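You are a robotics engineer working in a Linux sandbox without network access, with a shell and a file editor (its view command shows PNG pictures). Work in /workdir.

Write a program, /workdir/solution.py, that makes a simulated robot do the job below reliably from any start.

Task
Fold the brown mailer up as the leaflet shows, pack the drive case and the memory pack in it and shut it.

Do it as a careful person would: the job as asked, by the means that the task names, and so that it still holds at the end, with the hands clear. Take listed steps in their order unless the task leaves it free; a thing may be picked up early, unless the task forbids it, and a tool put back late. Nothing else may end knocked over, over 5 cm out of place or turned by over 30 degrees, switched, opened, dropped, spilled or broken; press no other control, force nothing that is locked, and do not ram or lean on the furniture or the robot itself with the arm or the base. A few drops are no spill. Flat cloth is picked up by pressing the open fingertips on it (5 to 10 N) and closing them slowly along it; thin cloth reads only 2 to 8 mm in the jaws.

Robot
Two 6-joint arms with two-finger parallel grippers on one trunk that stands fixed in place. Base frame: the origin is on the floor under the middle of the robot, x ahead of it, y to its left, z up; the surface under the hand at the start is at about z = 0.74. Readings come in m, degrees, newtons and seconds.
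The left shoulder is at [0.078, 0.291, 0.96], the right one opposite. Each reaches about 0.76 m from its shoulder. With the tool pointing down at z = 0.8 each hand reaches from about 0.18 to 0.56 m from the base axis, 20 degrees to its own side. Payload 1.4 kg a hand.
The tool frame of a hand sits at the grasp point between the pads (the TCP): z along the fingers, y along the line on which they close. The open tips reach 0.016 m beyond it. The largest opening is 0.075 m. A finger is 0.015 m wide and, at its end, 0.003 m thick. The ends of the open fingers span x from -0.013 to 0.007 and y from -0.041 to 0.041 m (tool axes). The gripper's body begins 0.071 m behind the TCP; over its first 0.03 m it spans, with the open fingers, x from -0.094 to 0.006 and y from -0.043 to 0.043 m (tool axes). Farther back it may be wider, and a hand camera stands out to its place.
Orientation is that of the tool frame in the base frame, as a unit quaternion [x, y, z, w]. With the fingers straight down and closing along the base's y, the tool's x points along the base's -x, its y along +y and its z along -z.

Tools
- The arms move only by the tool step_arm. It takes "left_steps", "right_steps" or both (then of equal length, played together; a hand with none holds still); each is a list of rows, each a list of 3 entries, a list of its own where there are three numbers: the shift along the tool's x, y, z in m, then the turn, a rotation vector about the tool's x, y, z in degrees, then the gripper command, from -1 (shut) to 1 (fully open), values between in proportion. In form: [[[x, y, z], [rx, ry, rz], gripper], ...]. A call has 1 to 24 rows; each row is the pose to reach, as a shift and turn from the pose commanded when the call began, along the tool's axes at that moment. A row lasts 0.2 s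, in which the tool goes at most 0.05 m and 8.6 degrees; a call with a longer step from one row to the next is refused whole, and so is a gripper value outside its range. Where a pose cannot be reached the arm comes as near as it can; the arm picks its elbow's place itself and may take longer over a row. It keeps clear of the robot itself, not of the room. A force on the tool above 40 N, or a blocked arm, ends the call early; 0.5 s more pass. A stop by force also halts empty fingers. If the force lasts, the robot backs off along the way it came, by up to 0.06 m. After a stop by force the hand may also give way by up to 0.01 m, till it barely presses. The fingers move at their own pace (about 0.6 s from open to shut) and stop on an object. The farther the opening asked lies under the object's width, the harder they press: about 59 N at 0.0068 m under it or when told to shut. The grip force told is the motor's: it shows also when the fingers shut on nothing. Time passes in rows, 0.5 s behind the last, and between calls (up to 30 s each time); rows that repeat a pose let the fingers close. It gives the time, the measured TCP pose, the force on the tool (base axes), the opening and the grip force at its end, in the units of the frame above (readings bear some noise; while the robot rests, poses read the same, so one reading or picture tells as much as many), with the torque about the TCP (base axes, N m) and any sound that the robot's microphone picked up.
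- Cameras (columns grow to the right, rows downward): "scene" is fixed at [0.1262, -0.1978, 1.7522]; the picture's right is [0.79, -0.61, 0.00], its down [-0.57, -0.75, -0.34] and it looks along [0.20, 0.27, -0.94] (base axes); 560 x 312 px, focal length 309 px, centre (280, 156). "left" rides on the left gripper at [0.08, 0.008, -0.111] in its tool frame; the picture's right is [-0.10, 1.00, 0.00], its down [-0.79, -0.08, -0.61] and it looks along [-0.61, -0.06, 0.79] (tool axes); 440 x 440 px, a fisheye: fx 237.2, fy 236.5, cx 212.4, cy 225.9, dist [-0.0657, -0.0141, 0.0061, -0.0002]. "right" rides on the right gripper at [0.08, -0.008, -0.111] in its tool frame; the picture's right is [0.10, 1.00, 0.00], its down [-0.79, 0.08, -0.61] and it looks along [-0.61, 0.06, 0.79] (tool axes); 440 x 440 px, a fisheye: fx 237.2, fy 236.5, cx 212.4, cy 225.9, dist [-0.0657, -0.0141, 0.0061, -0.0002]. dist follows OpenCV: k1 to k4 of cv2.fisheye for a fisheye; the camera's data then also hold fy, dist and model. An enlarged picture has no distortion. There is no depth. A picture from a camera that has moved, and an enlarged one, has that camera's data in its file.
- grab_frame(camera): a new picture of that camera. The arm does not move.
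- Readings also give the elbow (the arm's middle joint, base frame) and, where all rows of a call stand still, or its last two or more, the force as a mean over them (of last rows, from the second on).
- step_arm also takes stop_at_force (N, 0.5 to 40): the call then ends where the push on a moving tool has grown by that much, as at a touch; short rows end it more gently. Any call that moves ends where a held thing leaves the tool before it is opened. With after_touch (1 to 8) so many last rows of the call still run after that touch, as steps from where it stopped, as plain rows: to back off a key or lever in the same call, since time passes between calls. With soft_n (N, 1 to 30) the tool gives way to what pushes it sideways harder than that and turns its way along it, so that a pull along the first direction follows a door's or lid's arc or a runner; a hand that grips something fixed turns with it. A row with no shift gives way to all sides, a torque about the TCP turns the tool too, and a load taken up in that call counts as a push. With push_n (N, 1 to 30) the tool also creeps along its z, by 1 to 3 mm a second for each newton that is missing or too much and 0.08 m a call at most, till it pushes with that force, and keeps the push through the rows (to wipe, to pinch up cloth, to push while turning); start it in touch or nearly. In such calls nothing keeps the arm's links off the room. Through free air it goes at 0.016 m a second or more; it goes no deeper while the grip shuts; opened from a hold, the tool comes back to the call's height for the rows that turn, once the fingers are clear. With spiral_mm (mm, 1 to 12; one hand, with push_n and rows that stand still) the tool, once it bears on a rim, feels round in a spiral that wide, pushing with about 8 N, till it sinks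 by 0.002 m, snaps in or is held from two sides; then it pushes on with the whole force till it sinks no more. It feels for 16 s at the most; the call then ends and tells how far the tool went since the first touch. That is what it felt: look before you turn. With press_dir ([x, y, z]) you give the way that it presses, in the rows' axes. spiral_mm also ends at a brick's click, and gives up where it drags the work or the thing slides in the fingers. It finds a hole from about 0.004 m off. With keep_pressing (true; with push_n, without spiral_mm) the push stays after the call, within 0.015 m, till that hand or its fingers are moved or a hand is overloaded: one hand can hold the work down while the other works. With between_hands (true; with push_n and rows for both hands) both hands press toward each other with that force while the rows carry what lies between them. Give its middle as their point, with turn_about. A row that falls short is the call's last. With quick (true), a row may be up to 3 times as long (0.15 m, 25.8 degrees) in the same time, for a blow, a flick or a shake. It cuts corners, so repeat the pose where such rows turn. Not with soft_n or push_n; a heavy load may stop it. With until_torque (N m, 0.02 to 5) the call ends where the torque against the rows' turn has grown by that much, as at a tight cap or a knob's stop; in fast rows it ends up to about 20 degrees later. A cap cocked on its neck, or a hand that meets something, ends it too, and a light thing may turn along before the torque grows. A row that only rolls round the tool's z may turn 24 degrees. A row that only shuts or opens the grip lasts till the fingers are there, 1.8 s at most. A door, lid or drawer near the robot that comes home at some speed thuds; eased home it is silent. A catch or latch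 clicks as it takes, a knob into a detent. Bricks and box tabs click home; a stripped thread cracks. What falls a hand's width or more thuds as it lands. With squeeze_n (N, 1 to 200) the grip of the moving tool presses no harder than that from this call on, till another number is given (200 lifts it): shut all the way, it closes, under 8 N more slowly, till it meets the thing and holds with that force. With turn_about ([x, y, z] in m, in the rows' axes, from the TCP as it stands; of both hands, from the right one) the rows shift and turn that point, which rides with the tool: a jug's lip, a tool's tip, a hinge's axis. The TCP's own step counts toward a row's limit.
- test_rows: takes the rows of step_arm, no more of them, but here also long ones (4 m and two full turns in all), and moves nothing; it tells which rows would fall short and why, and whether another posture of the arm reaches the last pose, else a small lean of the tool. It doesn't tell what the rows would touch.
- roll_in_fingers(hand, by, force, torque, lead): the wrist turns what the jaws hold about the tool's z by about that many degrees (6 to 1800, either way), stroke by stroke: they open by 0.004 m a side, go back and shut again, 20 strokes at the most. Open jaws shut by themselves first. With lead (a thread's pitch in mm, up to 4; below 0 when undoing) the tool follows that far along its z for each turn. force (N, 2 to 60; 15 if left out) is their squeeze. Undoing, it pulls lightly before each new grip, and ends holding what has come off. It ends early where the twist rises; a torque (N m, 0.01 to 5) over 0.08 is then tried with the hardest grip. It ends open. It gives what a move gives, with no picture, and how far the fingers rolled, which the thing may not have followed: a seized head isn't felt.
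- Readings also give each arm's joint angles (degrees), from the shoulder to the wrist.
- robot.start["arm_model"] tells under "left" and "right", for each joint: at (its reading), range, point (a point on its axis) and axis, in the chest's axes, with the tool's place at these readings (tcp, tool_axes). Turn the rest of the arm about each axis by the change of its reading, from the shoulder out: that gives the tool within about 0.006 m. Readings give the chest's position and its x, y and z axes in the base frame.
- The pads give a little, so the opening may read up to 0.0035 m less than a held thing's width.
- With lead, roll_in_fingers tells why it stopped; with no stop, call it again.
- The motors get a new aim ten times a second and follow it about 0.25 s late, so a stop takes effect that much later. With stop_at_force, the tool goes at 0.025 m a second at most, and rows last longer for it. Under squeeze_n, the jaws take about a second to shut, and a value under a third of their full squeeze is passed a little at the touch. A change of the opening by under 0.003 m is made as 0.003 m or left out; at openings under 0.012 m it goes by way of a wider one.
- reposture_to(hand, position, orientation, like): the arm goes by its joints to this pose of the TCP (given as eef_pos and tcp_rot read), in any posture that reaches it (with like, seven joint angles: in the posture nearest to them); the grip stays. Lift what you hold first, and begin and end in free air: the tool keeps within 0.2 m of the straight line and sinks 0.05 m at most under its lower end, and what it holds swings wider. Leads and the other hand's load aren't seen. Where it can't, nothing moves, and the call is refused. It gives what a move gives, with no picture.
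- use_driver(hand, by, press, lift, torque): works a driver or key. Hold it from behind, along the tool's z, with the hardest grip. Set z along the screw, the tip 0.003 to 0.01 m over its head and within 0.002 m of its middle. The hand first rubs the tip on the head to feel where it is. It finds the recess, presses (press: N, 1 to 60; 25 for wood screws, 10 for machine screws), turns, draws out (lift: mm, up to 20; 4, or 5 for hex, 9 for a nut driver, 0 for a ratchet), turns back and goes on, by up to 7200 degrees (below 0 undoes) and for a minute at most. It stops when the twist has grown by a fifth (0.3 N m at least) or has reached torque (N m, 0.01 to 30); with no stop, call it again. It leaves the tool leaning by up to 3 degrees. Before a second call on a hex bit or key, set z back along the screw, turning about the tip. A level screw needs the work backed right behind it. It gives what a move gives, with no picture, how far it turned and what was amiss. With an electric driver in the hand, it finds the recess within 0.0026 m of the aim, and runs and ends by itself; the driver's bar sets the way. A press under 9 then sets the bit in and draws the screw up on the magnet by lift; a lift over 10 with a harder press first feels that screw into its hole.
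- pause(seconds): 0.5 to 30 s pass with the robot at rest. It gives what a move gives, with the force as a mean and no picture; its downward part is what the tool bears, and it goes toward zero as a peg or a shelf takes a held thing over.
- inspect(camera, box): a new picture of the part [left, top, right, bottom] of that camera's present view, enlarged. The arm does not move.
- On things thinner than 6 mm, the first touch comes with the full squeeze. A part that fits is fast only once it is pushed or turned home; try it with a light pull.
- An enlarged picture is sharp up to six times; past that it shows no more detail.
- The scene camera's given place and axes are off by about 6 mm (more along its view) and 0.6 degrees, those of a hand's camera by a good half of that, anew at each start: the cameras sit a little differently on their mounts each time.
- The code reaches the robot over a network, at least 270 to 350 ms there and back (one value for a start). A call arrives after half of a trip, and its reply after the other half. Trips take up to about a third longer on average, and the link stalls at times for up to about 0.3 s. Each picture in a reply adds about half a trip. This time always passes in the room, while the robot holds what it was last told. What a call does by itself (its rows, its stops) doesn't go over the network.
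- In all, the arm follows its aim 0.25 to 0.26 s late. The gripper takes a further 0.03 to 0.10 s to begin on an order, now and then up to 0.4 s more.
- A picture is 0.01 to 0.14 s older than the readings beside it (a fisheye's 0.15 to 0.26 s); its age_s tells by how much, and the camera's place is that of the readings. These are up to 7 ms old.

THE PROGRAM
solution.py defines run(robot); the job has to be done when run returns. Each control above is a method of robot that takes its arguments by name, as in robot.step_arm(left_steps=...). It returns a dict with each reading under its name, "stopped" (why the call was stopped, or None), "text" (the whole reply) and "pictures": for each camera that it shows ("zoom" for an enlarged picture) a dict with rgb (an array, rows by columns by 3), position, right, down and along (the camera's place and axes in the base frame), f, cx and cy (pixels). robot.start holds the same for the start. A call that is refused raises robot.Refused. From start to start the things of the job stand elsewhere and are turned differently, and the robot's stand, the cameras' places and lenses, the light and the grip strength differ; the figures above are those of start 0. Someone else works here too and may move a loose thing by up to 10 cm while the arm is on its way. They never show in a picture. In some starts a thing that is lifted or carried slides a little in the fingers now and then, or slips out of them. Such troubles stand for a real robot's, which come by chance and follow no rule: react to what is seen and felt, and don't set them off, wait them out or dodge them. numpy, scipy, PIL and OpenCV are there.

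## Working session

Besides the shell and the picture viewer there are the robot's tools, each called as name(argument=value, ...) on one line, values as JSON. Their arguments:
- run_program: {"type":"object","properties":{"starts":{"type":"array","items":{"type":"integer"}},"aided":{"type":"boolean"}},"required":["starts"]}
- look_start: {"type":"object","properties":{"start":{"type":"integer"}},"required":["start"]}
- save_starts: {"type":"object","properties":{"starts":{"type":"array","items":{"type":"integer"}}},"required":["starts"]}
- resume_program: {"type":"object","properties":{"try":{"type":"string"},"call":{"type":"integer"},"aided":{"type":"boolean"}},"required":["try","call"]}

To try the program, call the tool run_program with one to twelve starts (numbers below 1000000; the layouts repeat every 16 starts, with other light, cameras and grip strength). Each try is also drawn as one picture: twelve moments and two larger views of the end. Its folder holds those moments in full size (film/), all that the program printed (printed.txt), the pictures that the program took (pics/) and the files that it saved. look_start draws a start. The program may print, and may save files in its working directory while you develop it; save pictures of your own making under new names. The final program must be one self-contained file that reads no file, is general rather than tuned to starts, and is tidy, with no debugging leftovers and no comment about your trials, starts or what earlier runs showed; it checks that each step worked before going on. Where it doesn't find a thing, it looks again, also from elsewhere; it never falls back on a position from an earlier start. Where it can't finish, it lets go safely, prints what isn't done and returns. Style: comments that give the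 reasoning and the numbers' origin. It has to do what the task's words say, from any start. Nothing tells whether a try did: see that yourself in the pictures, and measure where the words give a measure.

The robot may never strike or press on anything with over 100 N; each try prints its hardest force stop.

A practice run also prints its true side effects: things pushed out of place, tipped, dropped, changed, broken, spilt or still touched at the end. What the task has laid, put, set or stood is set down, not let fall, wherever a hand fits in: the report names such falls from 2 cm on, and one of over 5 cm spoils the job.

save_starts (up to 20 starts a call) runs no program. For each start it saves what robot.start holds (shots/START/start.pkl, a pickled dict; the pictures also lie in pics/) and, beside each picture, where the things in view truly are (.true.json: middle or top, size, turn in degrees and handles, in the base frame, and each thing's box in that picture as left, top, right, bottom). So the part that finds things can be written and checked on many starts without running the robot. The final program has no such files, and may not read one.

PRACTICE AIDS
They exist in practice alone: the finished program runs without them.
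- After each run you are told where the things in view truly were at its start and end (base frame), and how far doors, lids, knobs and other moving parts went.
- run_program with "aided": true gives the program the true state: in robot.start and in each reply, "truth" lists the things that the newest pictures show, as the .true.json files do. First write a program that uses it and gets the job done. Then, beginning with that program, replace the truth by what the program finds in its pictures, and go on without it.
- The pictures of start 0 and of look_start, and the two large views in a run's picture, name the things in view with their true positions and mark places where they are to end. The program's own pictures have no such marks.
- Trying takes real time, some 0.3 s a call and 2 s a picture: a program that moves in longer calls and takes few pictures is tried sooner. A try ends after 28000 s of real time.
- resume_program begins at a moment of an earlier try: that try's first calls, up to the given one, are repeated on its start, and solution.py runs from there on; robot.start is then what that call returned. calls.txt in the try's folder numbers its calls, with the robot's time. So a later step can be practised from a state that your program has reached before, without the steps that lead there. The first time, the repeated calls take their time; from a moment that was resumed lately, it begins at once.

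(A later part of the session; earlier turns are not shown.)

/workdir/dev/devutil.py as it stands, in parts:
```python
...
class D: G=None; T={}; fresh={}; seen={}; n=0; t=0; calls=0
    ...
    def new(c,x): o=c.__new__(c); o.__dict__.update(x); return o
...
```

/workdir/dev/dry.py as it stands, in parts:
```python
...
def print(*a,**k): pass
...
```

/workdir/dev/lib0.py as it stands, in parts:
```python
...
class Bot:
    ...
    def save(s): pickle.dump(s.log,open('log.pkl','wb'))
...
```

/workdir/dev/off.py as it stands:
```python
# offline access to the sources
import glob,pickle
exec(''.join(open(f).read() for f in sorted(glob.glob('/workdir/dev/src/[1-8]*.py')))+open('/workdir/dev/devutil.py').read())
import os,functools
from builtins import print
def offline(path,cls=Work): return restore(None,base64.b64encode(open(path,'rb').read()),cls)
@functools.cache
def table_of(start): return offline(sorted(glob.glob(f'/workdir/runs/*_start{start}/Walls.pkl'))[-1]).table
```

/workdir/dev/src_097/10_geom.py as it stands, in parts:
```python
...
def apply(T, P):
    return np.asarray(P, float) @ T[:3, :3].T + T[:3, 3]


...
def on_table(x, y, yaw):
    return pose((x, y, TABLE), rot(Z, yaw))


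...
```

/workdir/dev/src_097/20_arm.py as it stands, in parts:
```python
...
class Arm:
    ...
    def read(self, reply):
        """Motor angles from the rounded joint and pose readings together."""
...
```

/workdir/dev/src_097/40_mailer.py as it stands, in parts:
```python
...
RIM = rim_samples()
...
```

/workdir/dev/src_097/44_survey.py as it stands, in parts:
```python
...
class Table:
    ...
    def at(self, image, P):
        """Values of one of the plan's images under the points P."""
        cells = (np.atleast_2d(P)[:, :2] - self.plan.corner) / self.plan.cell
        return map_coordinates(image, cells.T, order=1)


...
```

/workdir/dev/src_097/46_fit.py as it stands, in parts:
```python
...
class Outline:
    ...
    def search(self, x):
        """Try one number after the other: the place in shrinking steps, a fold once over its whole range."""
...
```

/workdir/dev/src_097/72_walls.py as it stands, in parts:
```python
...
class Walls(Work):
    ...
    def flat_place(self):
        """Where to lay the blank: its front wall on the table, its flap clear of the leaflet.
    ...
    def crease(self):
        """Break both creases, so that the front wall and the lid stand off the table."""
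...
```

```bash
cd /workdir && cat runs/102_start200/out.txt | cut -c1-200 | head -70; cat dev/src/72_walls.py | head -120
```

```text
l 263 l 306 l 308 l 301 l 251 l 242 l 256 r 210 r 280 r 297 r 285 r 224 r 269 r 265 calibration [457.6 -75.    9. ] [0.7 0.8 1.  0.9 0.7 0.6] 2.6
confirm [-1.6  0.9  0. ] 199
scene 271 [  9.1  -8.7 -13.8  -0.   -0.   -0.2]
confirm [-0.3  0.2  0.1] 302
scene 302 [  9.7  -5.9 -13.9  -0.2   0.   -0.2]
G [-0.4 -5.  -0.3]
--- make_room t=78 call 42
search memory pack [ 539.9 -398.3  -34.5] 0.81
search drive case [534.4 299.7  56. ] 0.78
shift drive case [534.4 299.7  56. ] [560. 328. -70.]
over drive case [536.6 302.   56. ] 0.85 [ 2.  -0.5 -0.7]
   drive case 37.699999999999996 [138.6 359.9   1.8] [2. 0. 4.] 
   down [161.3 382.7   0.6] [-3.  1.  2.] 
--- crease t=112 call 58
L1 Job.slide+6 [412.9 -12.5  -9. ] err [-1.8  0.3 -0. ]  q 0.92 | 
L2 Job.slide+6 [410.8  -0.3 -14. ] err [-1.5 -0.1  0.2]  q 0.91 | 
L3 Job.crease+9 [411.8   0.9 -14. ] err [-0.6  1.   0.2]  q 0.92 | 
   top [  0.3 203.4  41.8] [0. 6. 3.] topL=17 innerL=25
L4 Job.crease+14 [412.    0.5 -14. ] err [-0.2  1.3  0.1] innerL:11(+1) q 0.88 | topL=4 innerL=9
L5 Job.crease+20 [403.6   4.5 -10.7] err [ 1.9  1.3 -0. ] floor:10(+0) innerL:12(+3) q 0.73 | 
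heard: thud
   80 [  4.4 -47.  283.2] [ 3. -0.  0.] 
NOT RECOGNISED 0.13
Trouble in creasing the front and back wall: the mailer was not recognised.
  TROUBLE at ['crease', 'look', 'fit_mailer', 'fit_mailer'] call 102
L7 Job.review+2 [283.    5.8  -0.7] err [ 227.9 -397.3  -21.4] front:105 back:95 innerL:154 q 0.31 | 
      way right 9 -2.8 [ -70 -150  220]
L8 Job.slide+6 [283.5 116.3  -1.9] err [ 224.4 -290.8  -24.6]  q 0.47 | 
      way left 23 -0.1 [-70 150 220]
      way right 14 -0.4 [ -70 -150  220]
L9 Job.slide+6 [279.6   3.1  -1.9] err [ 245.4 -423.1  -33.6]  q 0.78 | 
L10 Job.slide+6 [283.1 105.9  -1.9] err [ 248.9 -320.4  -33.6]  q 0.49 | 
      way left 23 -0.1 [-70 150 220]
L11 Job.slide+6 [281.8 -14.7  -1.5] err [ 247.5 -440.9  -33.2]  q 0.72 | 
      way right 5 -0.3 [ -70 -150  220]
L12 Job.slide+6 [282.3  39.6  -1.8] err [ 248.1 -386.7  -33.5]  q 0.71 | 
      way right 19 -0.1 [ -70 -150  220]
L13 Job.slide+6 [282.7 103.9  -1.9] err [ 248.4 -322.4  -33.6]  q 0.47 | 
L14 Job.slide+6 [282.8 100.8  -1.9] err [ 248.6 -325.4  -33.6]  q 0.47 | 
      way left 23 -0.1 [-70 150 220]
L15 Job.slide+6 [282.9 107.5  -1.9] err [ 248.7 -318.8  -33.6]  q 0.46 | 
      way left 23 -0.1 [-70 150 220]
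L16 Job.slide+6 [281.1  33.9  -1.8] err [ 246.9 -392.3  -33.5]  q 0.77 | 
      way right 6 -0.2 [ -70 -150  220]
L17 Job.slide+6 [281.1  35.2  -1.9] err [ 246.8 -391.1  -33.6]  q 0.76 | 
      way left 22 -0.1 [-70 150 220]
      way right 6 -0.8 [ -70 -150  220]
L18 Job.slide+6 [282.1  38.7  -1.7] err [ 247.9 -387.6  -33.4]  q 0.71 | 
      way right 12 -0.8 [ -70 -150  220]
L19 Job.slide+6 [280.1   3.4  -1.9] err [ 245.9 -422.8  -33.6]  q 0.78 | 
Trouble in creasing the front and back wall: the mailer could not be slid into place.
  TROUBLE at ['crease'] call 196
L20 Job.review+2 [281.3  -4.6  -1.6] err [ 247.  -430.8  -33.3] front:159 back:95 innerL:156 q 0.61 | 
      way right 9 -2.0 [ -70 -150  220]
L21 Job.slide+6 [282.4 104.9  -1.7] err [ 248.2 -321.3  -33.4]  q 0.52 | 
      way left 20 -1.5 [-70 150 220]
L22 Job.slide+6 [282.  102.   -1.7] err [ 247.7 -324.2  -33.4]  q 0.5 | 
      way left 20 -1.5 [-70 150 220]
NOT RECOGNISED 0.28
Trouble in creasing the front and back wall: the mailer was not recognised.
  TROUBLE at ['crease', 'slide', 'look', 'fit_mailer', 'fit_mailer'] call 226
L24 Job.review+2 [282.    6.8  -1.6] err [ 248.8 -420.5  -33.3] front:159 back:95 innerL:156 q 0.66 | 
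      way right 9 -2.0 [ -70 -150  220]
NOT RECOGNISED 0.0
Trouble in creasing the front and back wall: the mailer was not recognised.
  TROUBLE at ['crease', 'slide', 'look', 'fit_mailer', 'fit_mailer'] call 242
Not done: creasing the front and back wall, standing the front wall up, standing the back wall up, folding the left ears in, closing the left side, folding the right ears in, closing the right side, p
# ------------------------------------------------------------------ front and back wall

class Walls(Work):
    """Leaflet, step 2.

    Flat card offers nothing to take hold of. So one pad first bends a side up by its edge; the
    hand tips the blank by that side, and a finger of the other hand goes under the lid.
    """
    RIDGE = 160.0                           # where a side's inner wall bends away from the outer one
    PAD = np.array([0, 38.1, TIP])          # the end of a pad of the open hand
    MIDDLE = pose((50, 0, 0))               # the middle of the flat blank
    FRONT_SPOT = (-76, 62)                  # where the flat front wall is held down

    def flat_place(self):
        """Where to lay the blank: its front wall on the table, its flap clear of the leaflet.

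        Near the robot it is turned more, which keeps the left hand off the robot's stand.
        """
        def room(place):
            F, table = on_table(*place), self.table
            return min(table.at(table.inside, apply(F, (*self.FRONT_SPOT, 0)))[0] - 18,
                       table.at(table.leaflet, apply(F, RIM[0])).min() - 12, 8) - 0.05 * abs(place[0] - 380)

        return max(((x, 0, np.interp(x, (325, 378), (-38, -15))) for x in range(325, 435, 5)), key=room)

    def creased_place(self):
        """With the lid off the table, there is room to come at the front wall from outside."""
        x = self.flat_place()[0]
        return max(x, 368), 0, np.interp(x, (330, 375), (-22, -12))

    def drag_frames(self, goal):
        """The blank's frames on its way to `goal`; it has come to its place before it has turned."""
        A, B = self.box.frame @ self.MIDDLE, on_table(*goal) @ self.MIDDLE
        mm, deg = apart(A, B)
        n = int(max(mm / 8, 1) * max(1, deg / 50) + deg / 3)
        return [pose(blend(A, B, min(1, f * max(1, deg / 50)))[:3, 3], blend(A, B, f)[:3, :3]) @ inv(self.MIDDLE)
                for f in np.linspace(0, 1, n + 1)]

    def drag(self, goal):
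        """Slide the blank toward `goal` under a fingertip of each hand, by 50 degrees at most."""
        frames = [F for F in self.drag_frames(goal) if apart(F, self.box.frame)[1] < 51]
        across = frames[len(frames) // 2][1, :3]        # the base's y, halfway, in the blank's axes
        paths = {}
        for side, arm in self.arm.items():
            tips = [apply(F, 85 * side * across + THICK * Z) for F in frames]
            poses = [hand(tip, -20 * side, 18, np.interp(tip[0], (300, 480), (-90, -45)) * side) for tip in tips]
            over, end = shifted(poses[0], 30 * Z), poses[-1]
            self.go(side, over, SHUT)
            path = [(T, 3 * unit(b - a + 1e-9) - 6 * Z) for T, a, b in zip(poses[1:], tips, tips[1:])]
            paths[arm] = (stroke(over, poses[0], 7) + [(poses[0], -6 * Z)] * 2 + path
                          + [path[-1], (end, -3 * Z), end] + stroke(end, shifted(end, 80 * Z), 20))
        self.rig.move(paths)
        self.box.place = place_of(frames[-1])

    def slide(self, goal, within):
        for drags in range(12):
            mm, deg = apart(self.box.frame, on_table(*goal))
            if max(mm, 2.5 * deg) < within + max(drags - 4, 0):
                return
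            self.drag(goal)
            self.look()
        raise Failed("the mailer could not be slid into place")

    def open_side(self, side, top, push):
        """Bend a flat side's inner wall up by the friction of one pad on its edge."""
        rig, arm = self.rig, self.arm[side]

        def at(deg, extra=0.0):
            v, z = polar(59.8 + extra, deg)
            return self.box.hand(side, (0, self.RIDGE + v, z), 0, 5, -90, self.PAD)

        def load(deg, radial, lift):
            return self.way(side, rot(X, deg) @ (0, -radial, lift))

        self.come_down(side, at(0, 7), 2.5, OPEN)
        path = [(T, -2.5 * Z) for T in stroke(arm.goal, at(0), 3)]
        path += [(at(0), load(0, f, -2.5)) for f in steps(0, push, 1.5)]
        path += [(at(a), load(a, push, min(2, 0.5 + a / 15))) for a in steps(0, top, 5)]
        rig.move({arm: path})
        note(self, arm, 'top', self.PAD)  # dbg
        # Go back with the card as it springs, so that the pad does not slip off under load.
        back = top - 36
        path = [(at(a), load(a, push, 0)) for a in steps(top, back, 9)]
        path += [(at(back), load(back, f, 0)) for f in steps(push, 0, 2.5)]
        rig.move({arm: path + [at(back, e) for e in (8, 20, 35)]})

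    def pinch_side(self, side, lean=56):
        """Take a side's bent-up inner wall by its faces; the lower finger skims the table."""
        v, z = polar(30, 90 - lean)
        T = self.box.hand(side, (0, self.RIDGE + v, z + 1), 0, lean, -90)
        T = T @ pose(TIP * Z, rot(-Y, 18)) @ pose(-TIP * Z)     # swung in the card's plane, for reach
        before = shifted(T, self.way(side, (-12, 42, -3)))
        over = shifted(before, 30 * Z)
        self.rig.move({self.arm[side]: self.reach(side, over, grip_for(26)) + stroke(over, before, 8)
                       + stroke(before, T, 8) + [(T, NO_LOAD, SHUT)] * 5})
        self.pinched(side, "the side wall")

    def lid_finger(self, deg, r, hinge=54):
        """The right hand's shut fingers behind the lid, which stands at `deg` to the table."""
        u, z = polar(r, deg)
        du, dz = polar(7, deg - 90)
        toward, lean = np.interp(deg, (0, 100), (-75, -98)), np.interp(deg, (60, 110), (78, 60))
        return self.box.hand(-1, (hinge + u + du, 47, z + dz), toward + 90, lean, toward)

    def get_under_lid(self):
        """Tip the blank by its left side, and let it down again on the right hand's fingers."""
        rig, left, right = self.rig, self.rig.left, self.rig.right
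        flat = left.goal
        high = self.tipped(np.array([-48, -220, 0]), 9.5, 15) @ flat
        rested = self.tipped(np.array([-115, 0, 0]), 0, 10) @ flat
        under = self.lid_finger(11, 289, -54)
        beside = shifted(under, self.way(-1, (0, 50, 0)))
        self.go(-1, shifted(beside, self.way(-1, (0, 30, 50))), SHUT)
        rig.move({left: stroke(flat, high, 12)})
        rig.move({right: stroke(right.goal, beside, 20) + stroke(beside, under, 12)})
        rig.move({left: stroke(high, rested, 8)})
        self.let_go(1, 45)
        self.rise(1, 50)

    def crease_front(self, top=80):
```

View /workdir/runs/102_start200/film.png

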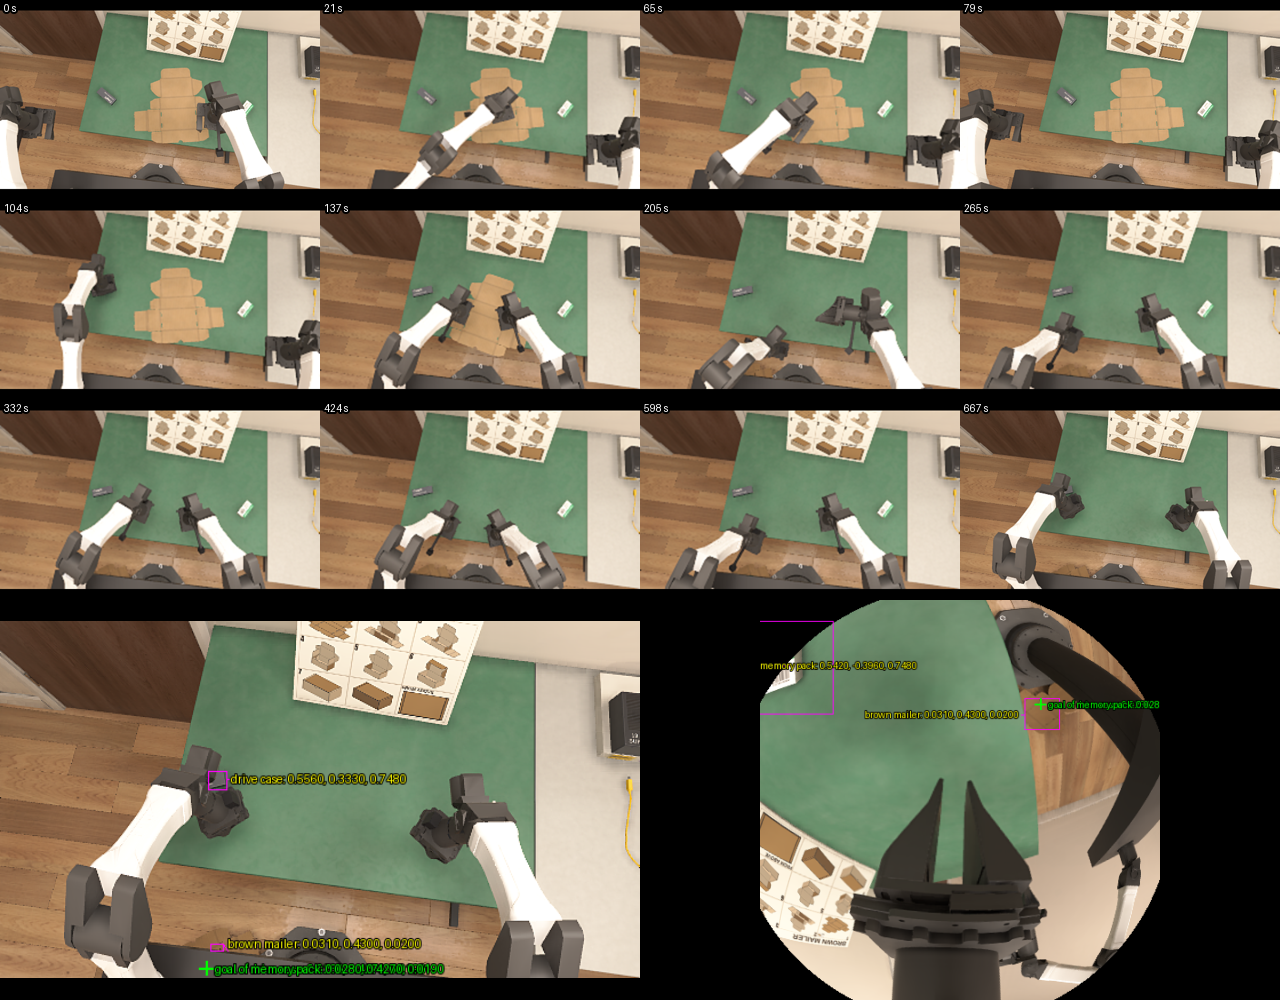

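```bash
cd /workdir && sed -n '120,260p' dev/src/72_walls.py; sed -n '88,103p' runs/102_start200/calls.txt | cut -c1-150; ls runs/102_start200/pics | grep png | tr '\n' ' ' | cut -c1-900
```

```text
    def crease_front(self, top=80):
        """Hold the front wall down and raise all the rest, which breaks the front crease."""
        rig, left, right = self.rig, self.rig.left, self.rig.right
        self.hold_floor(1, self.FRONT_SPOT, -88, 28, -66, 19)
        rig.move({right: [self.lid_finger(a, 289, -54) for a in steps(10, top, 4)]})
        self.dwell(4)
        note(self, right, top)  # dbg
        rig.move({right: [self.lid_finger(a, 289, -54) for a in steps(top, 12, 6)]})
        # The wall springs up under the finger, which goes with it and then off its edge.
        T = left.goal
        path = [(T, -f * Z) for f in (15, 11, 7, 4)]
        for a in steps(0, 45, 7):
            u, z = polar(22, a)
            path.append((shifted(T, self.way(1, (22 - u, 0, z))), -3 * (1 - a / 45) * Z))
        rig.move({left: path + stroke(path[-1][0], shifted(path[-1][0], self.way(1, (10, 0, 50))), 15)})

    def crease_back(self, top=65):
        """Hold the floor down and raise the lid, which breaks the back crease."""
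        rig, right = self.rig, self.rig.right
        self.hold_floor(1, (-10, 0), -90, 25, -80, 16)
        rig.move({right: [self.lid_finger(a, 181) for a in steps(19, top, 4)]})
        self.dwell(3)
        note(self, right, top)  # dbg
        rig.move({right: [self.lid_finger(a, 181) for a in steps(top, top - 42, 6)]})
        rig.move({right: stroke(right.goal, shifted(right.goal, self.way(-1, (15, 75, 0))), 15)})

    def force_on(self, arm, T, way, first, most, travel):
        """Press harder along `way` till the fingertips have got `travel` mm on; then ease off."""
        start, force = arm.tip(), first
        while force < most and (arm.tip() - start) @ way < travel:
            force += 1
            self.rig.move({arm: [(T, force * way)] * 2})
        note(self, arm, f'force {force} {(arm.tip() - start) @ way:.1f}')  # dbg
        self.rig.move({arm: [(T, (force - 1) * way)]})
        return force - 1

    def front_finger(self, deg, r=47):
        """The left hand's shut fingers against the outside of the front wall."""
        u, z = polar(r, deg)
        du, dz = polar(3, deg - 90)
        return self.box.hand(1, (-54 - u - du, 55, z + dz), -90, 35, np.interp(deg, (50, 110), (-50, -85)))

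    def overfold_front(self, extra):
        """Fold the front wall till its ears meet the sides, at 138 degrees, and `extra` degrees on."""
        rig, left = self.rig, self.rig.left
        now, top = self.box.fold["front"], 138

        def push(a, f):
            return self.front_finger(a), self.way(1, rot(Y, a) @ (0, 0, f))

        start = max(now - 24, 14)
        before = shifted(self.front_finger(start), self.way(1, (-22, 5, 0)))
        rig.move({left: self.reach(1, before, SHUT) + stroke(before, self.front_finger(start), 8)})
        rig.move({left: [push(a, min(4.5, (a - now + 12) / 10)) for a in steps(start, top, 7)]
                  + [push(top, f) for f in (5.5, 6.5, 6.5)]})
        note(self, left, top)  # dbg
        force = self.force_on(left, *push(top, 1), 6.5, 18, extra * 47 * DEG)
        self.dwell(8)
        note(self, left, 'dwelt')  # dbg
        rig.move({left: [push(top, f) for f in steps(force, 3, 3)] + [push(a, 0) for a in steps(top, 62, 10)]})
        self.rise(1, 30)

    def back_finger(self, deg):
        return self.lid_finger(deg, np.interp(deg, (90, 135), (181, 70)))

    def overfold_back(self, extra):
        """The same for the back wall; the finger slides down the lid, whose own crease must not give."""
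        rig, right = self.rig, self.rig.right
        now, top = min(self.box.fold["back"], 85), 138

        def push(a, f):
            return self.back_finger(a), self.way(1, rot(-Y, a * 1.1) @ (0, 0, f))

        first = self.back_finger(now - 9)
        beside = shifted(first, self.way(-1, (0, 70, 0)))
        rig.move({right: self.reach(-1, beside, SHUT) + stroke(beside, first, 15)})
        rig.move({right: [push(a, np.interp(a, (now, 90, 135), (0, 1.3, 3.3)))
                          for a in (*steps(now - 9, 90, 5), *steps(90, top, 3))] + [push(top, 4.5)] * 2})
        note(self, right, top)  # dbg
        force = self.force_on(right, *push(top, 1), 4.5, 14, extra * 70 * DEG)
        self.dwell(8)
        note(self, right, 'dwelt')  # dbg
        rig.move({right: [push(top, f) for f in steps(force, 1, 3)] + [push(a, 0) for a in steps(top, 72, 5)]})
        rig.move({right: stroke(right.goal, shifted(right.goal, self.way(-1, (10, 110, 0))), 20)})

    def crease(self):
        """Break both creases, so that the front wall and the lid stand off the table."""
        box = self.box
        if self.again:
            box.fold["floor"] = 0
            self.review("front", "back", ("inner", 1))
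        self.slide(self.flat_place(), 8)
        self.stand_by(1)
        self.hold_floor(-1, (8, 15), -55, 20, -110, 20)
        self.look()
        if box.fold["inner", 1] < 7:
            # Bent farther than this, its crease would be too soft to take the ridge along later.
            self.open_side(1, 56 + 4 * self.again, 7 + self.again)
            box.fold["top", 1] = 4
            self.look({("inner", 1): 14})
            require(box.fold["inner", 1] > 6, "the side did not come up")
        self.pinch_side(1)
        self.rise(-1, 60)
        self.get_under_lid()
        box.pivot = -115 if box.fold["front"] < 15 else -54
        self.look({"floor": 10, ("inner", 1): 17})
        require(box.fold["floor"] > 5 or box.fold["back"] > 15, "the finger did not get under the lid")
        self.crease_front()
        box.pivot = -54
        self.look({"floor": 12, "front": 40})
        require(box.fold["front"] > 18, "the front crease did not give")
        self.crease_back()
        box.fold.update(floor=0, back=30)
        self.stand_by(-1)
        self.rise(1, 70)
        self.look({"front": 32, "back": 28})
        require(box.fold["back"] > 15, "the back crease did not give")

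    def overbend(self, wall):
        """9 degrees past the ears' touch leave a wall at 87; one that fell short gets more."""
        return 9 + 3 * self.again * (self.box.fold[wall] > 70)

    def stand_front(self):
        box = self.box
        if self.again:
            self.review("front")
        self.slide(self.creased_place(), 14)
        self.go(1, box.hand(1, (-90, 140, 100), -80, 30, -70))
        self.hold_floor(-1, (20, 15), -30, 30, -95, 24)
        self.review("front")
        self.overfold_front(self.overbend("front"))
        self.look({"front": 86, ("front ear", 1): -10, ("front ear", -1): -10})
        self.rise(-1, 30)
        require(box.fold["front"] > 80, "the front wall does not stand")

    def stand_back(self):
        box = self.box
        if self.again:
            self.review("back")
        self.go(-1, box.hand(-1, (60, 190, 130), 0, 50, -90))
        self.hold_floor(1, (0, 145), 0, 32, -73, 24)
88 181.1 s step_arm
89 183.9 s step_arm
90 185.9 s step_arm
91 186.3 s inspect
92 186.9 s grab_frame
93 187.5 s grab_frame
94 193.5 s step_arm
95 195.1 s step_arm
96 199.6 s step_arm
97 204.5 s pause
98 207.8 s step_arm
99 211.7 s step_arm
100 212.1 s inspect
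101 212.8 s grab_frame
102 213.4 s grab_frame
103 217.7 s step_arm
000_left.png 000_right.png 000_scene.png 002_scene.png 004_left.png 007_left.png 009_left.png 012_left.png 015_left.png 017_left.png 020_left.png 024_right.png 026_right.png 029_right.png 031_right.png 034_right.png 036_right.png 039_right.png 043_left.png 044_zoom.png 045_scene.png 049_right.png 050_zoom.png 051_scene.png 053_scene.png 054_scene.png 056_left.png 079_zoom.png 080_left.png 081_right.png 086_zoom.png 087_left.png 088_right.png 092_zoom.png 093_left.png 094_right.png 099_zoom.png 100_left.png 101_right.png 112_zoom.png 113_left.png 114_right.png 123_zoom.png 124_left.png 125_right.png 134_zoom.png 135_left.png 136_right.png 142_zoom.png 143_left.png 144_right.png 151_zoom.png 152_left.png 153_right.png 159_zoom.png 160_left.png 161_right.png 167_zoom.png 168_left.png 169_right.png 176_zoom.png 177_left.png 178_right.png 184_zoom.png 185_left.png 186_right.png 192_zoom.png 1
```

```bash
cd /workdir && cat dev/lg.py; cat dev/src/46_fit.py; grep -h "crease+20" runs/097_*/out.txt runs/102_*/out.txt | cut -c1-140
```

```text
# lg.py rundir pattern [L|R] [max]: compact view of logged calls
import sys,re
d,pat=sys.argv[1:3]; side={'L':'left','R':'right'}[(sys.argv[3:4] or 'L')[0]]; n=int((sys.argv[4:5] or [40])[0])
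for blk in open(f'/workdir/runs/{d}/log.txt').read().split('\n#'):
    h=blk.split('\n')[0]
    if re.search(pat,h) and 'eef_pos' in blk and n>0:
        n-=1; g=lambda k:(re.search(side+'_'+k+r': (.*)',blk) or [0,''])[1].replace(',','')
        names=re.findall(r"'(\w+)'",h)
        extra=[l[:150] for l in blk.split('\n') if re.search('stopped|reach|heard|blocked',l) and l is not h and not l.startswith(h[:8])]
        print(h.split()[0],'>'.join(names[2:4]),re.findall(r"(l|r)\w+_steps', (\d+)",h),g('eef_pos'),g('ft_force'),g('joint angles'),g('opening'),*extra)
# ------------------------------------------------------------------ measuring the half-folded mailer

def edge_ring(outline, step=6.0):
    """A panel's corners with points between them, on both of its faces: (2, n, 3)."""
    ring = [a + (b - a) * f for a, b in zip(np.array(outline, float), np.roll(outline, -1, 0))
            for f in steps(0, 1, step / np.linalg.norm(b - a))]
    return np.array([np.c_[ring, np.full(len(ring), z)] for z in (0, THICK)])


RINGS = {name: edge_ring(panel[3]) for name, panel in PANELS.items()}
RING_ENDS = np.cumsum([ring.shape[1] for ring in RINGS.values()])
RING_NEXT = np.concatenate([np.roll(part, -1) for part in np.split(np.arange(RING_ENDS[-1]), RING_ENDS[:-1])])


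class Outline:
    """Fits the mailer's outline to the brown in some views; x is its place and the chosen folds."""

    def __init__(self, box, views, folds, table):
        self.box, self.views, self.folds = box, views, folds
        # The floor and the leaflet's drawings are brown too, so brown counts only against the mat.
        self.evidence = [np.float32(view.open * (view.light > 30) * np.where(view.card, table.behind(view), -1))
                         for view in views]
        self.prior = np.r_[box.place, [box.fold[name] for name in folds]]

    def corners(self, x):
        """Where the panels' rings appear in each view."""
        poses = self.box.panel_poses(dict(zip(self.folds, x[3:])), on_table(*x[:3]))
        P = np.concatenate([apply(poses[name], ring) for name, ring in RINGS.items()], 1)
        return [view.project(P.reshape(-1, 3)).reshape(2, -1, 2) for view in self.views]

    @staticmethod
    def mask(view, uv):
        mask = np.zeros(view.open.shape, np.uint8)
        for face in np.int32((uv - 0.5).clip(-3000, 3000) * 8):
            for ring in np.split(face, RING_ENDS[:-1]):
                cv2.fillPoly(mask, [ring], 1, shift=3)
        return mask

    def overlap(self, x):
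        """Brown pixels inside the outline less the others; unlikely folds cost a little."""
        inside = sum(cv2.sumElems(evidence * self.mask(view, uv))[0]
                     for view, evidence, uv in zip(self.views, self.evidence, self.corners(x)))
        return inside - 3 * np.abs(x - self.prior).sum()

    def search(self, x):
        """Try one number after the other: the place in shrinking steps, a fold once over its whole range."""
        for step in (8, 8, 6, 4, 3, 2):
            for i, axis in enumerate(np.eye(len(x))):
                if i < 3:
                    offsets = np.arange(-2, 3) * step / (1 + (i == 2))
                else:
                    offsets = np.r_[0, np.arange(-24, 150, 6) - x[i]] if step == 4 else np.arange(-2, 3) * step
                x = max((x + d * axis for d in offsets), key=self.overlap)
        return x

    def search_widely(self):
        """For a mailer that has slipped or been moved: by up to 120 mm and 30 degrees."""
        shifts = grid((-120, 120), (-120, 120), (-60, 60), step=20) * (1, 1, 0.5)
        return self.search(max(self.prior + np.pad(shifts, ((0, 0), (0, len(self.folds)))), key=self.overlap))

    def targets(self, view, evidence, uv, reach):
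        """Pieces of the outline for which the picture shows an edge: face, index, normal, place."""
        mask, ahead = self.mask(view, uv), uv[:, RING_NEXT]
        middle, along = (uv + ahead) / 2, (ahead - uv)[0]
        normal = unit(along[:, ::-1] * (1, -1) + 1e-9)
        index = np.tile(np.arange(len(normal)), 2)
        normal = np.r_[normal, -normal]
        face = (middle[:, index] * normal).sum(2).argmax(0)
        at = middle[face, index]
        free = np.all([view.sample(mask, at + d * normal) == 0 for d in (2.5, 5)], 0)
        free &= (view.sample(evidence, at + 4 * normal) != 0) & (np.linalg.norm(along, axis=1)[index] > 1.5)
        face, index, normal, at = face[free], index[free], normal[free], at[free]
        offsets = np.arange(-reach - 3, reach + 3.01, 0.5)
        line = at[:, None] + offsets[None, :, None] * normal[:, None]
        card, other = (view.sample(np.float32(m & view.open), line) for m in (view.card, ~view.card & (view.light > 90)))
        shift, found = strongest_step(view.sample(view.brown, line), (card[:, :-12] > 0.6) & (other[:, 12:] > 0.6),
                                      offsets, 0.1)
        return face[found], index[found], normal[found], ((at * normal).sum(1) + shift)[found], len(found)

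    def refine(self, x):
        """Draw the outline onto the edges. Each picture may shift a little, as its camera may be off.

        Returns x, and how many pieces of the outline the edges bear out and do not bear out.
        """
        size, count = len(x), 2 * len(self.views)
        spread = np.r_[15, 15, 8, [15] * (size - 3), [0.5] * count]
        x = mean = np.r_[x, np.zeros(count)]

        def shifted_corners(x):
            return [uv + d for uv, d in zip(self.corners(x[:size]), x[size:].reshape(-1, 2))]

        def residual(x):
            return np.concatenate([((uv[face, i] + uv[face, RING_NEXT[i]]) / 2 * normal).sum(1) - target
                                   for uv, (face, i, normal, target, _) in zip(shifted_corners(x), seen)])

        for reach in (9, 5, 3):
            seen = [self.targets(*each, reach) for each in zip(self.views, self.evidence, shifted_corners(x))]
            x, info, r = solve_robust(residual, x, np.full(len(x), 0.05), (mean, spread), max(1, reach / 4), 3)
        self.seen, self.shifts = seen, x[size:]  # dbg
        self.sigma = np.sqrt(np.diag(np.linalg.inv(info + np.diag(spread ** -2.0))))  # dbg
        hits = (np.abs(r) < 2).sum()
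        return x[:size], hits, sum(part[-1] for part in seen) - hits


def fit_mailer(box, views, folds, table):
    """Set the mailer's place and the named folds from pictures."""
    outline = Outline(box, views, folds, table)
    x, hits, misses = first = outline.refine(outline.search(outline.prior))
    fits, odd = [first], np.abs(x - outline.prior) > 12
    if odd[3:].any():       # the search tends to hide a panel that does not stand against the mat
        fits += [outline.refine(np.r_[x[:3], np.where(odd, outline.prior, x)[3:]])]
    if hits < 1.5 * (misses + 20):      # of a right outline, 70 to 95 % is borne out
        fits += [outline.refine(outline.prior), outline.refine(outline.search_widely())]
    # A surprise has to fit clearly better than what was expected.
    x, hits, misses = max(fits, key=lambda fit: fit[1] - fit[2] / 4 - 6 * (np.abs(fit[0] - outline.prior).max() > 12))
    box.quality = (round(hits / (hits + misses + 20), 2), outline.sigma)  # dbg
    require(hits > 0.4 * (misses + 20), "the mailer was not recognised")
    box.place = x[:3]
    box.fold.update(zip(folds, x[3:]))


L5 Job.crease+20 [377.4   7.7 -12. ] err [-0.1 -0.2  0.4] floor:11(+2) innerL:10(-2) q 0.82 | back=2
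L6 Job.crease+20 [357.5   2.1 -18.3] err [ 0.7 -2.1  0.3] floor:10(+1) innerL:11(-1) q 0.83 | 
L5 Job.crease+20 [382.7   3.3 -12.9] err [2.8 0.3 0.2] floor:11(+1) innerL:14(+4) q 0.7 | 
L5 Job.crease+20 [379.4   3.2 -13.5] err [ 0.9 -1.1  0.5] floor:10(+1) innerL:8(-2) q 0.82 | back=2
L5 Job.crease+20 [412.2   7.1 -11.5] err [ 1.6  0.9 -0.1] floor:11(+1) innerL:14(+3) q 0.69 | 
L5 Job.crease+20 [337.5   3.3 -33.5] err [ 1.5 -0.2 -0. ] floor:11(+2) innerL:11(-1) q 0.82 | back=2
L5 Job.crease+20 [355.2   4.2 -22.5] err [-1.3 -1.6 -0.1] floor:10(+1) innerL:7(-6) q 0.81 | back=2
L6 Job.crease+20 [376.4   0.8 -11. ] err [ 0.2 -1.7  0.4] floor:10(+1) innerL:8(-0) q 0.8 | back=2
L6 Job.crease+20 [343.6   2.4 -28.9] err [-1.2 -3.2  0.1] floor:10(+1) innerL:8(-5) q 0.82 | 
L6 Job.crease+20 [338.7   1.  -32. ] err [ 1.9 -1.7 -0.6] floor:10(+1) innerL:8(-2) q 0.62 | back=2
L7 Job.crease+20 [330.9   5.4 -31. ] err [1.1 0.4 0.4] floor:11(+2) innerL:9(-1) q 0.81 | 
L6 Job.crease+20 [375.4   7.1 -13.1] err [ 1.8 -2.7  0.2] floor:10(+2) innerL:7(-2) q 0.76 | back=2 lid=2
L5 Job.crease+20 [403.6   4.5 -10.7] err [ 1.9  1.3 -0. ] floor:10(+0) innerL:12(+3) q 0.73 | 
L5 Job.crease+20 [353.3   4.2 -23. ] err [-0.3 -0.7 -0.1] floor:10(+1) innerL:9(-3) q 0.86 | 
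L6 Job.crease+20 [379.8   1.  -12.7] err [-0.1 -3.6 -0.1] floor:11(+2) innerL:8(-1) q 0.82 | back=2
L5 Job.crease+20 [399.9   4.1 -11.8] err [ 2.4 -1.5 -0.2] floor:11(-0) innerL:14(+5) q 0.74 | 
L6 Job.crease+20 [343.4   4.  -28.5] err [-0.5 -0.4  0.1] floor:10(+1) innerL:8(-4) q 0.84 | 
L5 Job.crease+20 [381.5   1.1 -13.2] err [0.2 0.2 0.2] floor:10(+1) innerL:9(-1) q 0.81 | back=2
L7 Job.crease+20 [357.2   1.2 -18.4] err [ 0.5 -0.8 -0.2] floor:10(+1) innerL:8(-3) q 0.7 | 
L5 Job.crease+20 [379.4   2.5 -14.2] err [ 0.5 -1.6  0.1] floor:10(+1) innerL:9(-3) q 0.8 | 
L4 Job.crease+20 [345.5   0.4 -26.1] err [-0.7 -0.8 -0.2] floor:10(+1) innerL:8(-2) q 0.68 | 
L5 Job.crease+20 [339.9  -0.4 -32.8] err [ 2.  -3.2  0. ] floor:10(+1) innerL:7(-2) q 0.76 | back=2
L11 Job.crease+20 [381.9   2.1 -12.9] err [ 2.3 -2.7  0.2] floor:10(+1) innerL:9(-2) q 0.76 | 
```

```bash
cd /workdir && export OMP_NUM_THREADS=1 && python3 dev/lg.py 102_start200 "crease_front" L 6; for r in 097_start136 102_start204; do python3 dev/lg.py $r "crease_front" L 4; done; python3 - <<'EOF'
exec(open('dev/off.py').read())
import re
from PIL import Image
for d in sorted(glob.glob('runs/097_*')+glob.glob('runs/102_*')):
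    if not os.path.exists(d+'/crease.pkl'): continue
    w=offline(d+'/crease.pkl',Job)
    m=re.search(r'crease\+20 \[([^\]]*)\] err \[([^\]]*)\]',open(d+'/out.txt').read())
    p=np.array(m[1].split(),float); e=np.array(m[2].split(),float)
    t=w.table
    ins=lambda p,s=(-76,62): t.at(t.inside,apply(on_table(*p),(*s,0)))[0]
    fp=w.flat_place()
    print(d[5:],np.round(fp),'planned',round(ins(fp),1),'leaf',round(t.at(t.leaflet, apply(on_table(*fp), RIM[0])).min()),'then',round(ins(p),1),'true',round(ins(p-e),1), 'edge x', t.plan.xy[t.top[:,170+15].argmax(),0,0])
ims=[Image.open(f'runs/102_start200/pics/{n}.png').convert('RGB') for n in ('092_zoom','093_left','094_right')]
W=Image.new('RGB',(1500,450)); x=0
for m in ims: W.paste(m,(x,0)); x+=m.width
W.save('/tmp/v.png')
EOF
ls runs/102_start200/look*.pkl | head -3
```

```text
94 come_down>hold_floor [('l', '23')] [0.337 0.0961 0.7533] [-1.5 0.2 22.3] [33.7 26.8 0.0 130.8 4.8 71.2 -64.6] 0.0
95 press>hold_floor [('l', '2')] [0.3391 0.0943 0.7545] [-1.9 1.6 22.2] [33.7 26.8 0.0 130.8 4.2 71.2 -64.5] 0.0
96 crease_front>crease [('r', '18')] [0.2909 0.1296 0.7202] [-0.3 0.2 0.4] [33.8 31.2 0.0 133.6 8.9 72.2 -64.5] 0.0 heard: thud
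98 crease_front>crease [('r', '12')] [0.2909 0.1296 0.7202] [-0.1 -0.4 0.6] [33.8 31.2 0.0 133.6 8.9 72.2 -64.5] 0.0
99 crease_front>crease [('l', '15')] [0.3594 0.0888 0.8189] [0.1 -0.7 -0.6] [32.3 18.9 0.0 122.4 20.1 70.2 -65.7] 0.0
94 come_down>hold_floor [('l', '23')] [0.3456 0.0978 0.7528] [-1.5 1.0 23.7] [32.4 27.8 0.0 129.4 5.6 70.3 -67.1] 0.0
95 press>hold_floor [('l', '2')] [0.3488 0.0958 0.7544] [-3.8 1.1 19.3] [32.3 27.8 0.0 128.9 5.5 70.2 -67.1] 0.0
96 crease_front>crease [('r', '18')] [0.3495 0.0961 0.7545] [-0.5 2.6 18.0] [32.4 27.8 0.0 128.9 5.4 70.6 -67.1] 0.0
98 crease_front>crease [('r', '12')] [0.3498 0.0961 0.7544] [-0.5 2.0 19.0] [32.4 27.8 0.0 128.9 5.3 70.6 -67.1] 0.0
108 come_down>hold_floor [('l', '23')] [0.3419 0.082 0.7582] [0.8 -0.8 20.9] [34.7 26.3 0.0 131.4 0.8 70.5 -62.8] 0.0
109 crease_front>crease [('r', '18')] [0.3426 0.083 0.7583] [-0.7 0.1 19.6] [34.7 26.3 0.0 131.4 0.7 70.8 -62.9] 0.0
111 crease_front>crease [('r', '12')] [0.3429 0.0831 0.7583] [0.4 -0.4 19.3] [34.7 26.3 0.0 131.5 0.7 70.9 -62.9] 0.0
112 crease_front>crease [('l', '15')] [0.3668 0.0767 0.8247] [-0.4 0.2 -2.1] [32.9 18.7 0.0 122.1 17.3 69.7 -64.1] 0.0
097_start128 [380.   0. -15.] planned 114.6 leaf 28 then 108.0 true 108.6 edge x 212.0
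097_start131 [360.   0. -23.] planned 123.0 leaf 21 then 114.2 true 113.5 edge x 192.0
097_start133 [385.   0. -15.] planned 30.2 leaf 100 then 24.9 true 22.9 edge x 300.0
097_start134 [380.   0. -15.] planned 94.6 leaf 37 then 92.0 true 91.8 edge x 232.0
097_start136 [415.   0. -15.] planned 29.6 leaf 118 then 22.1 true 20.4 edge x 332.0
097_start137 [335.   0. -34.] planned 146.1 leaf 27 then 148.3 true 146.8 edge x 160.0
097_start138 [355.   0. -25.] planned 143.5 leaf 20 then 140.4 true 141.8 edge x 176.0
097_start139 [380.   0. -15.] planned 122.6 leaf 41 then 113.6 true 114.0 edge x 204.0
097_start141 [340.   0. -31.] planned 151.6 leaf 27 then 151.0 true 152.4 edge x 160.0
097_start142 [340.   0. -31.] planned 167.6 leaf 27 then 167.1 true 164.2 edge x 144.0
097_start143 [330.   0. -36.] planned 132.1 leaf 28 then 124.5 true 124.1 edge x 172.0
102_start129 [380.   0. -15.] planned 56.1 leaf 85 then 49.9 true 49.0 edge x 272.0
102_start200 [410.   0. -15.] planned 28.6 leaf 119 then 16.4 true 14.5 edge x 328.0
102_start202 [355.   0. -25.] planned 140.3 leaf 20 then 135.6 true 135.7 edge x 176.0
102_start203 [380.   0. -15.] planned 122.6 leaf 41 then 119.3 true 119.3 edge x 204.0
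102_start204 [395.   0. -15.] planned 29.6 leaf 106 then 30.2 true 27.5 edge x 308.0
102_start205 [340.   0. -31.] planned 151.6 leaf 27 then 150.2 true 150.9 edge x 160.0
102_start212 [380.   0. -15.] planned 82.5 leaf 69 then 81.4 true 81.4 edge x 248.0
102_start227 [360.   0. -23.] planned 126.0 leaf 21 then 116.7 true 115.9 edge x 188.0
102_start230 [380.   0. -15.] planned 94.6 leaf 37 then 92.9 true 92.5 edge x 232.0
102_start247 [345.   0. -29.] planned 137.1 leaf 27 then 132.5 true 132.9 edge x 172.0
102_start254 [340.   0. -31.] planned 167.6 leaf 27 then 169.6 true 167.6 edge x 144.0
102_start274 [380.   0. -15.] planned 58.6 leaf 93 then 57.7 true 55.6 edge x 268.0
runs/102_start200/look01.pkl
runs/102_start200/look02.pkl
runs/102_start200/look03.pkl
```

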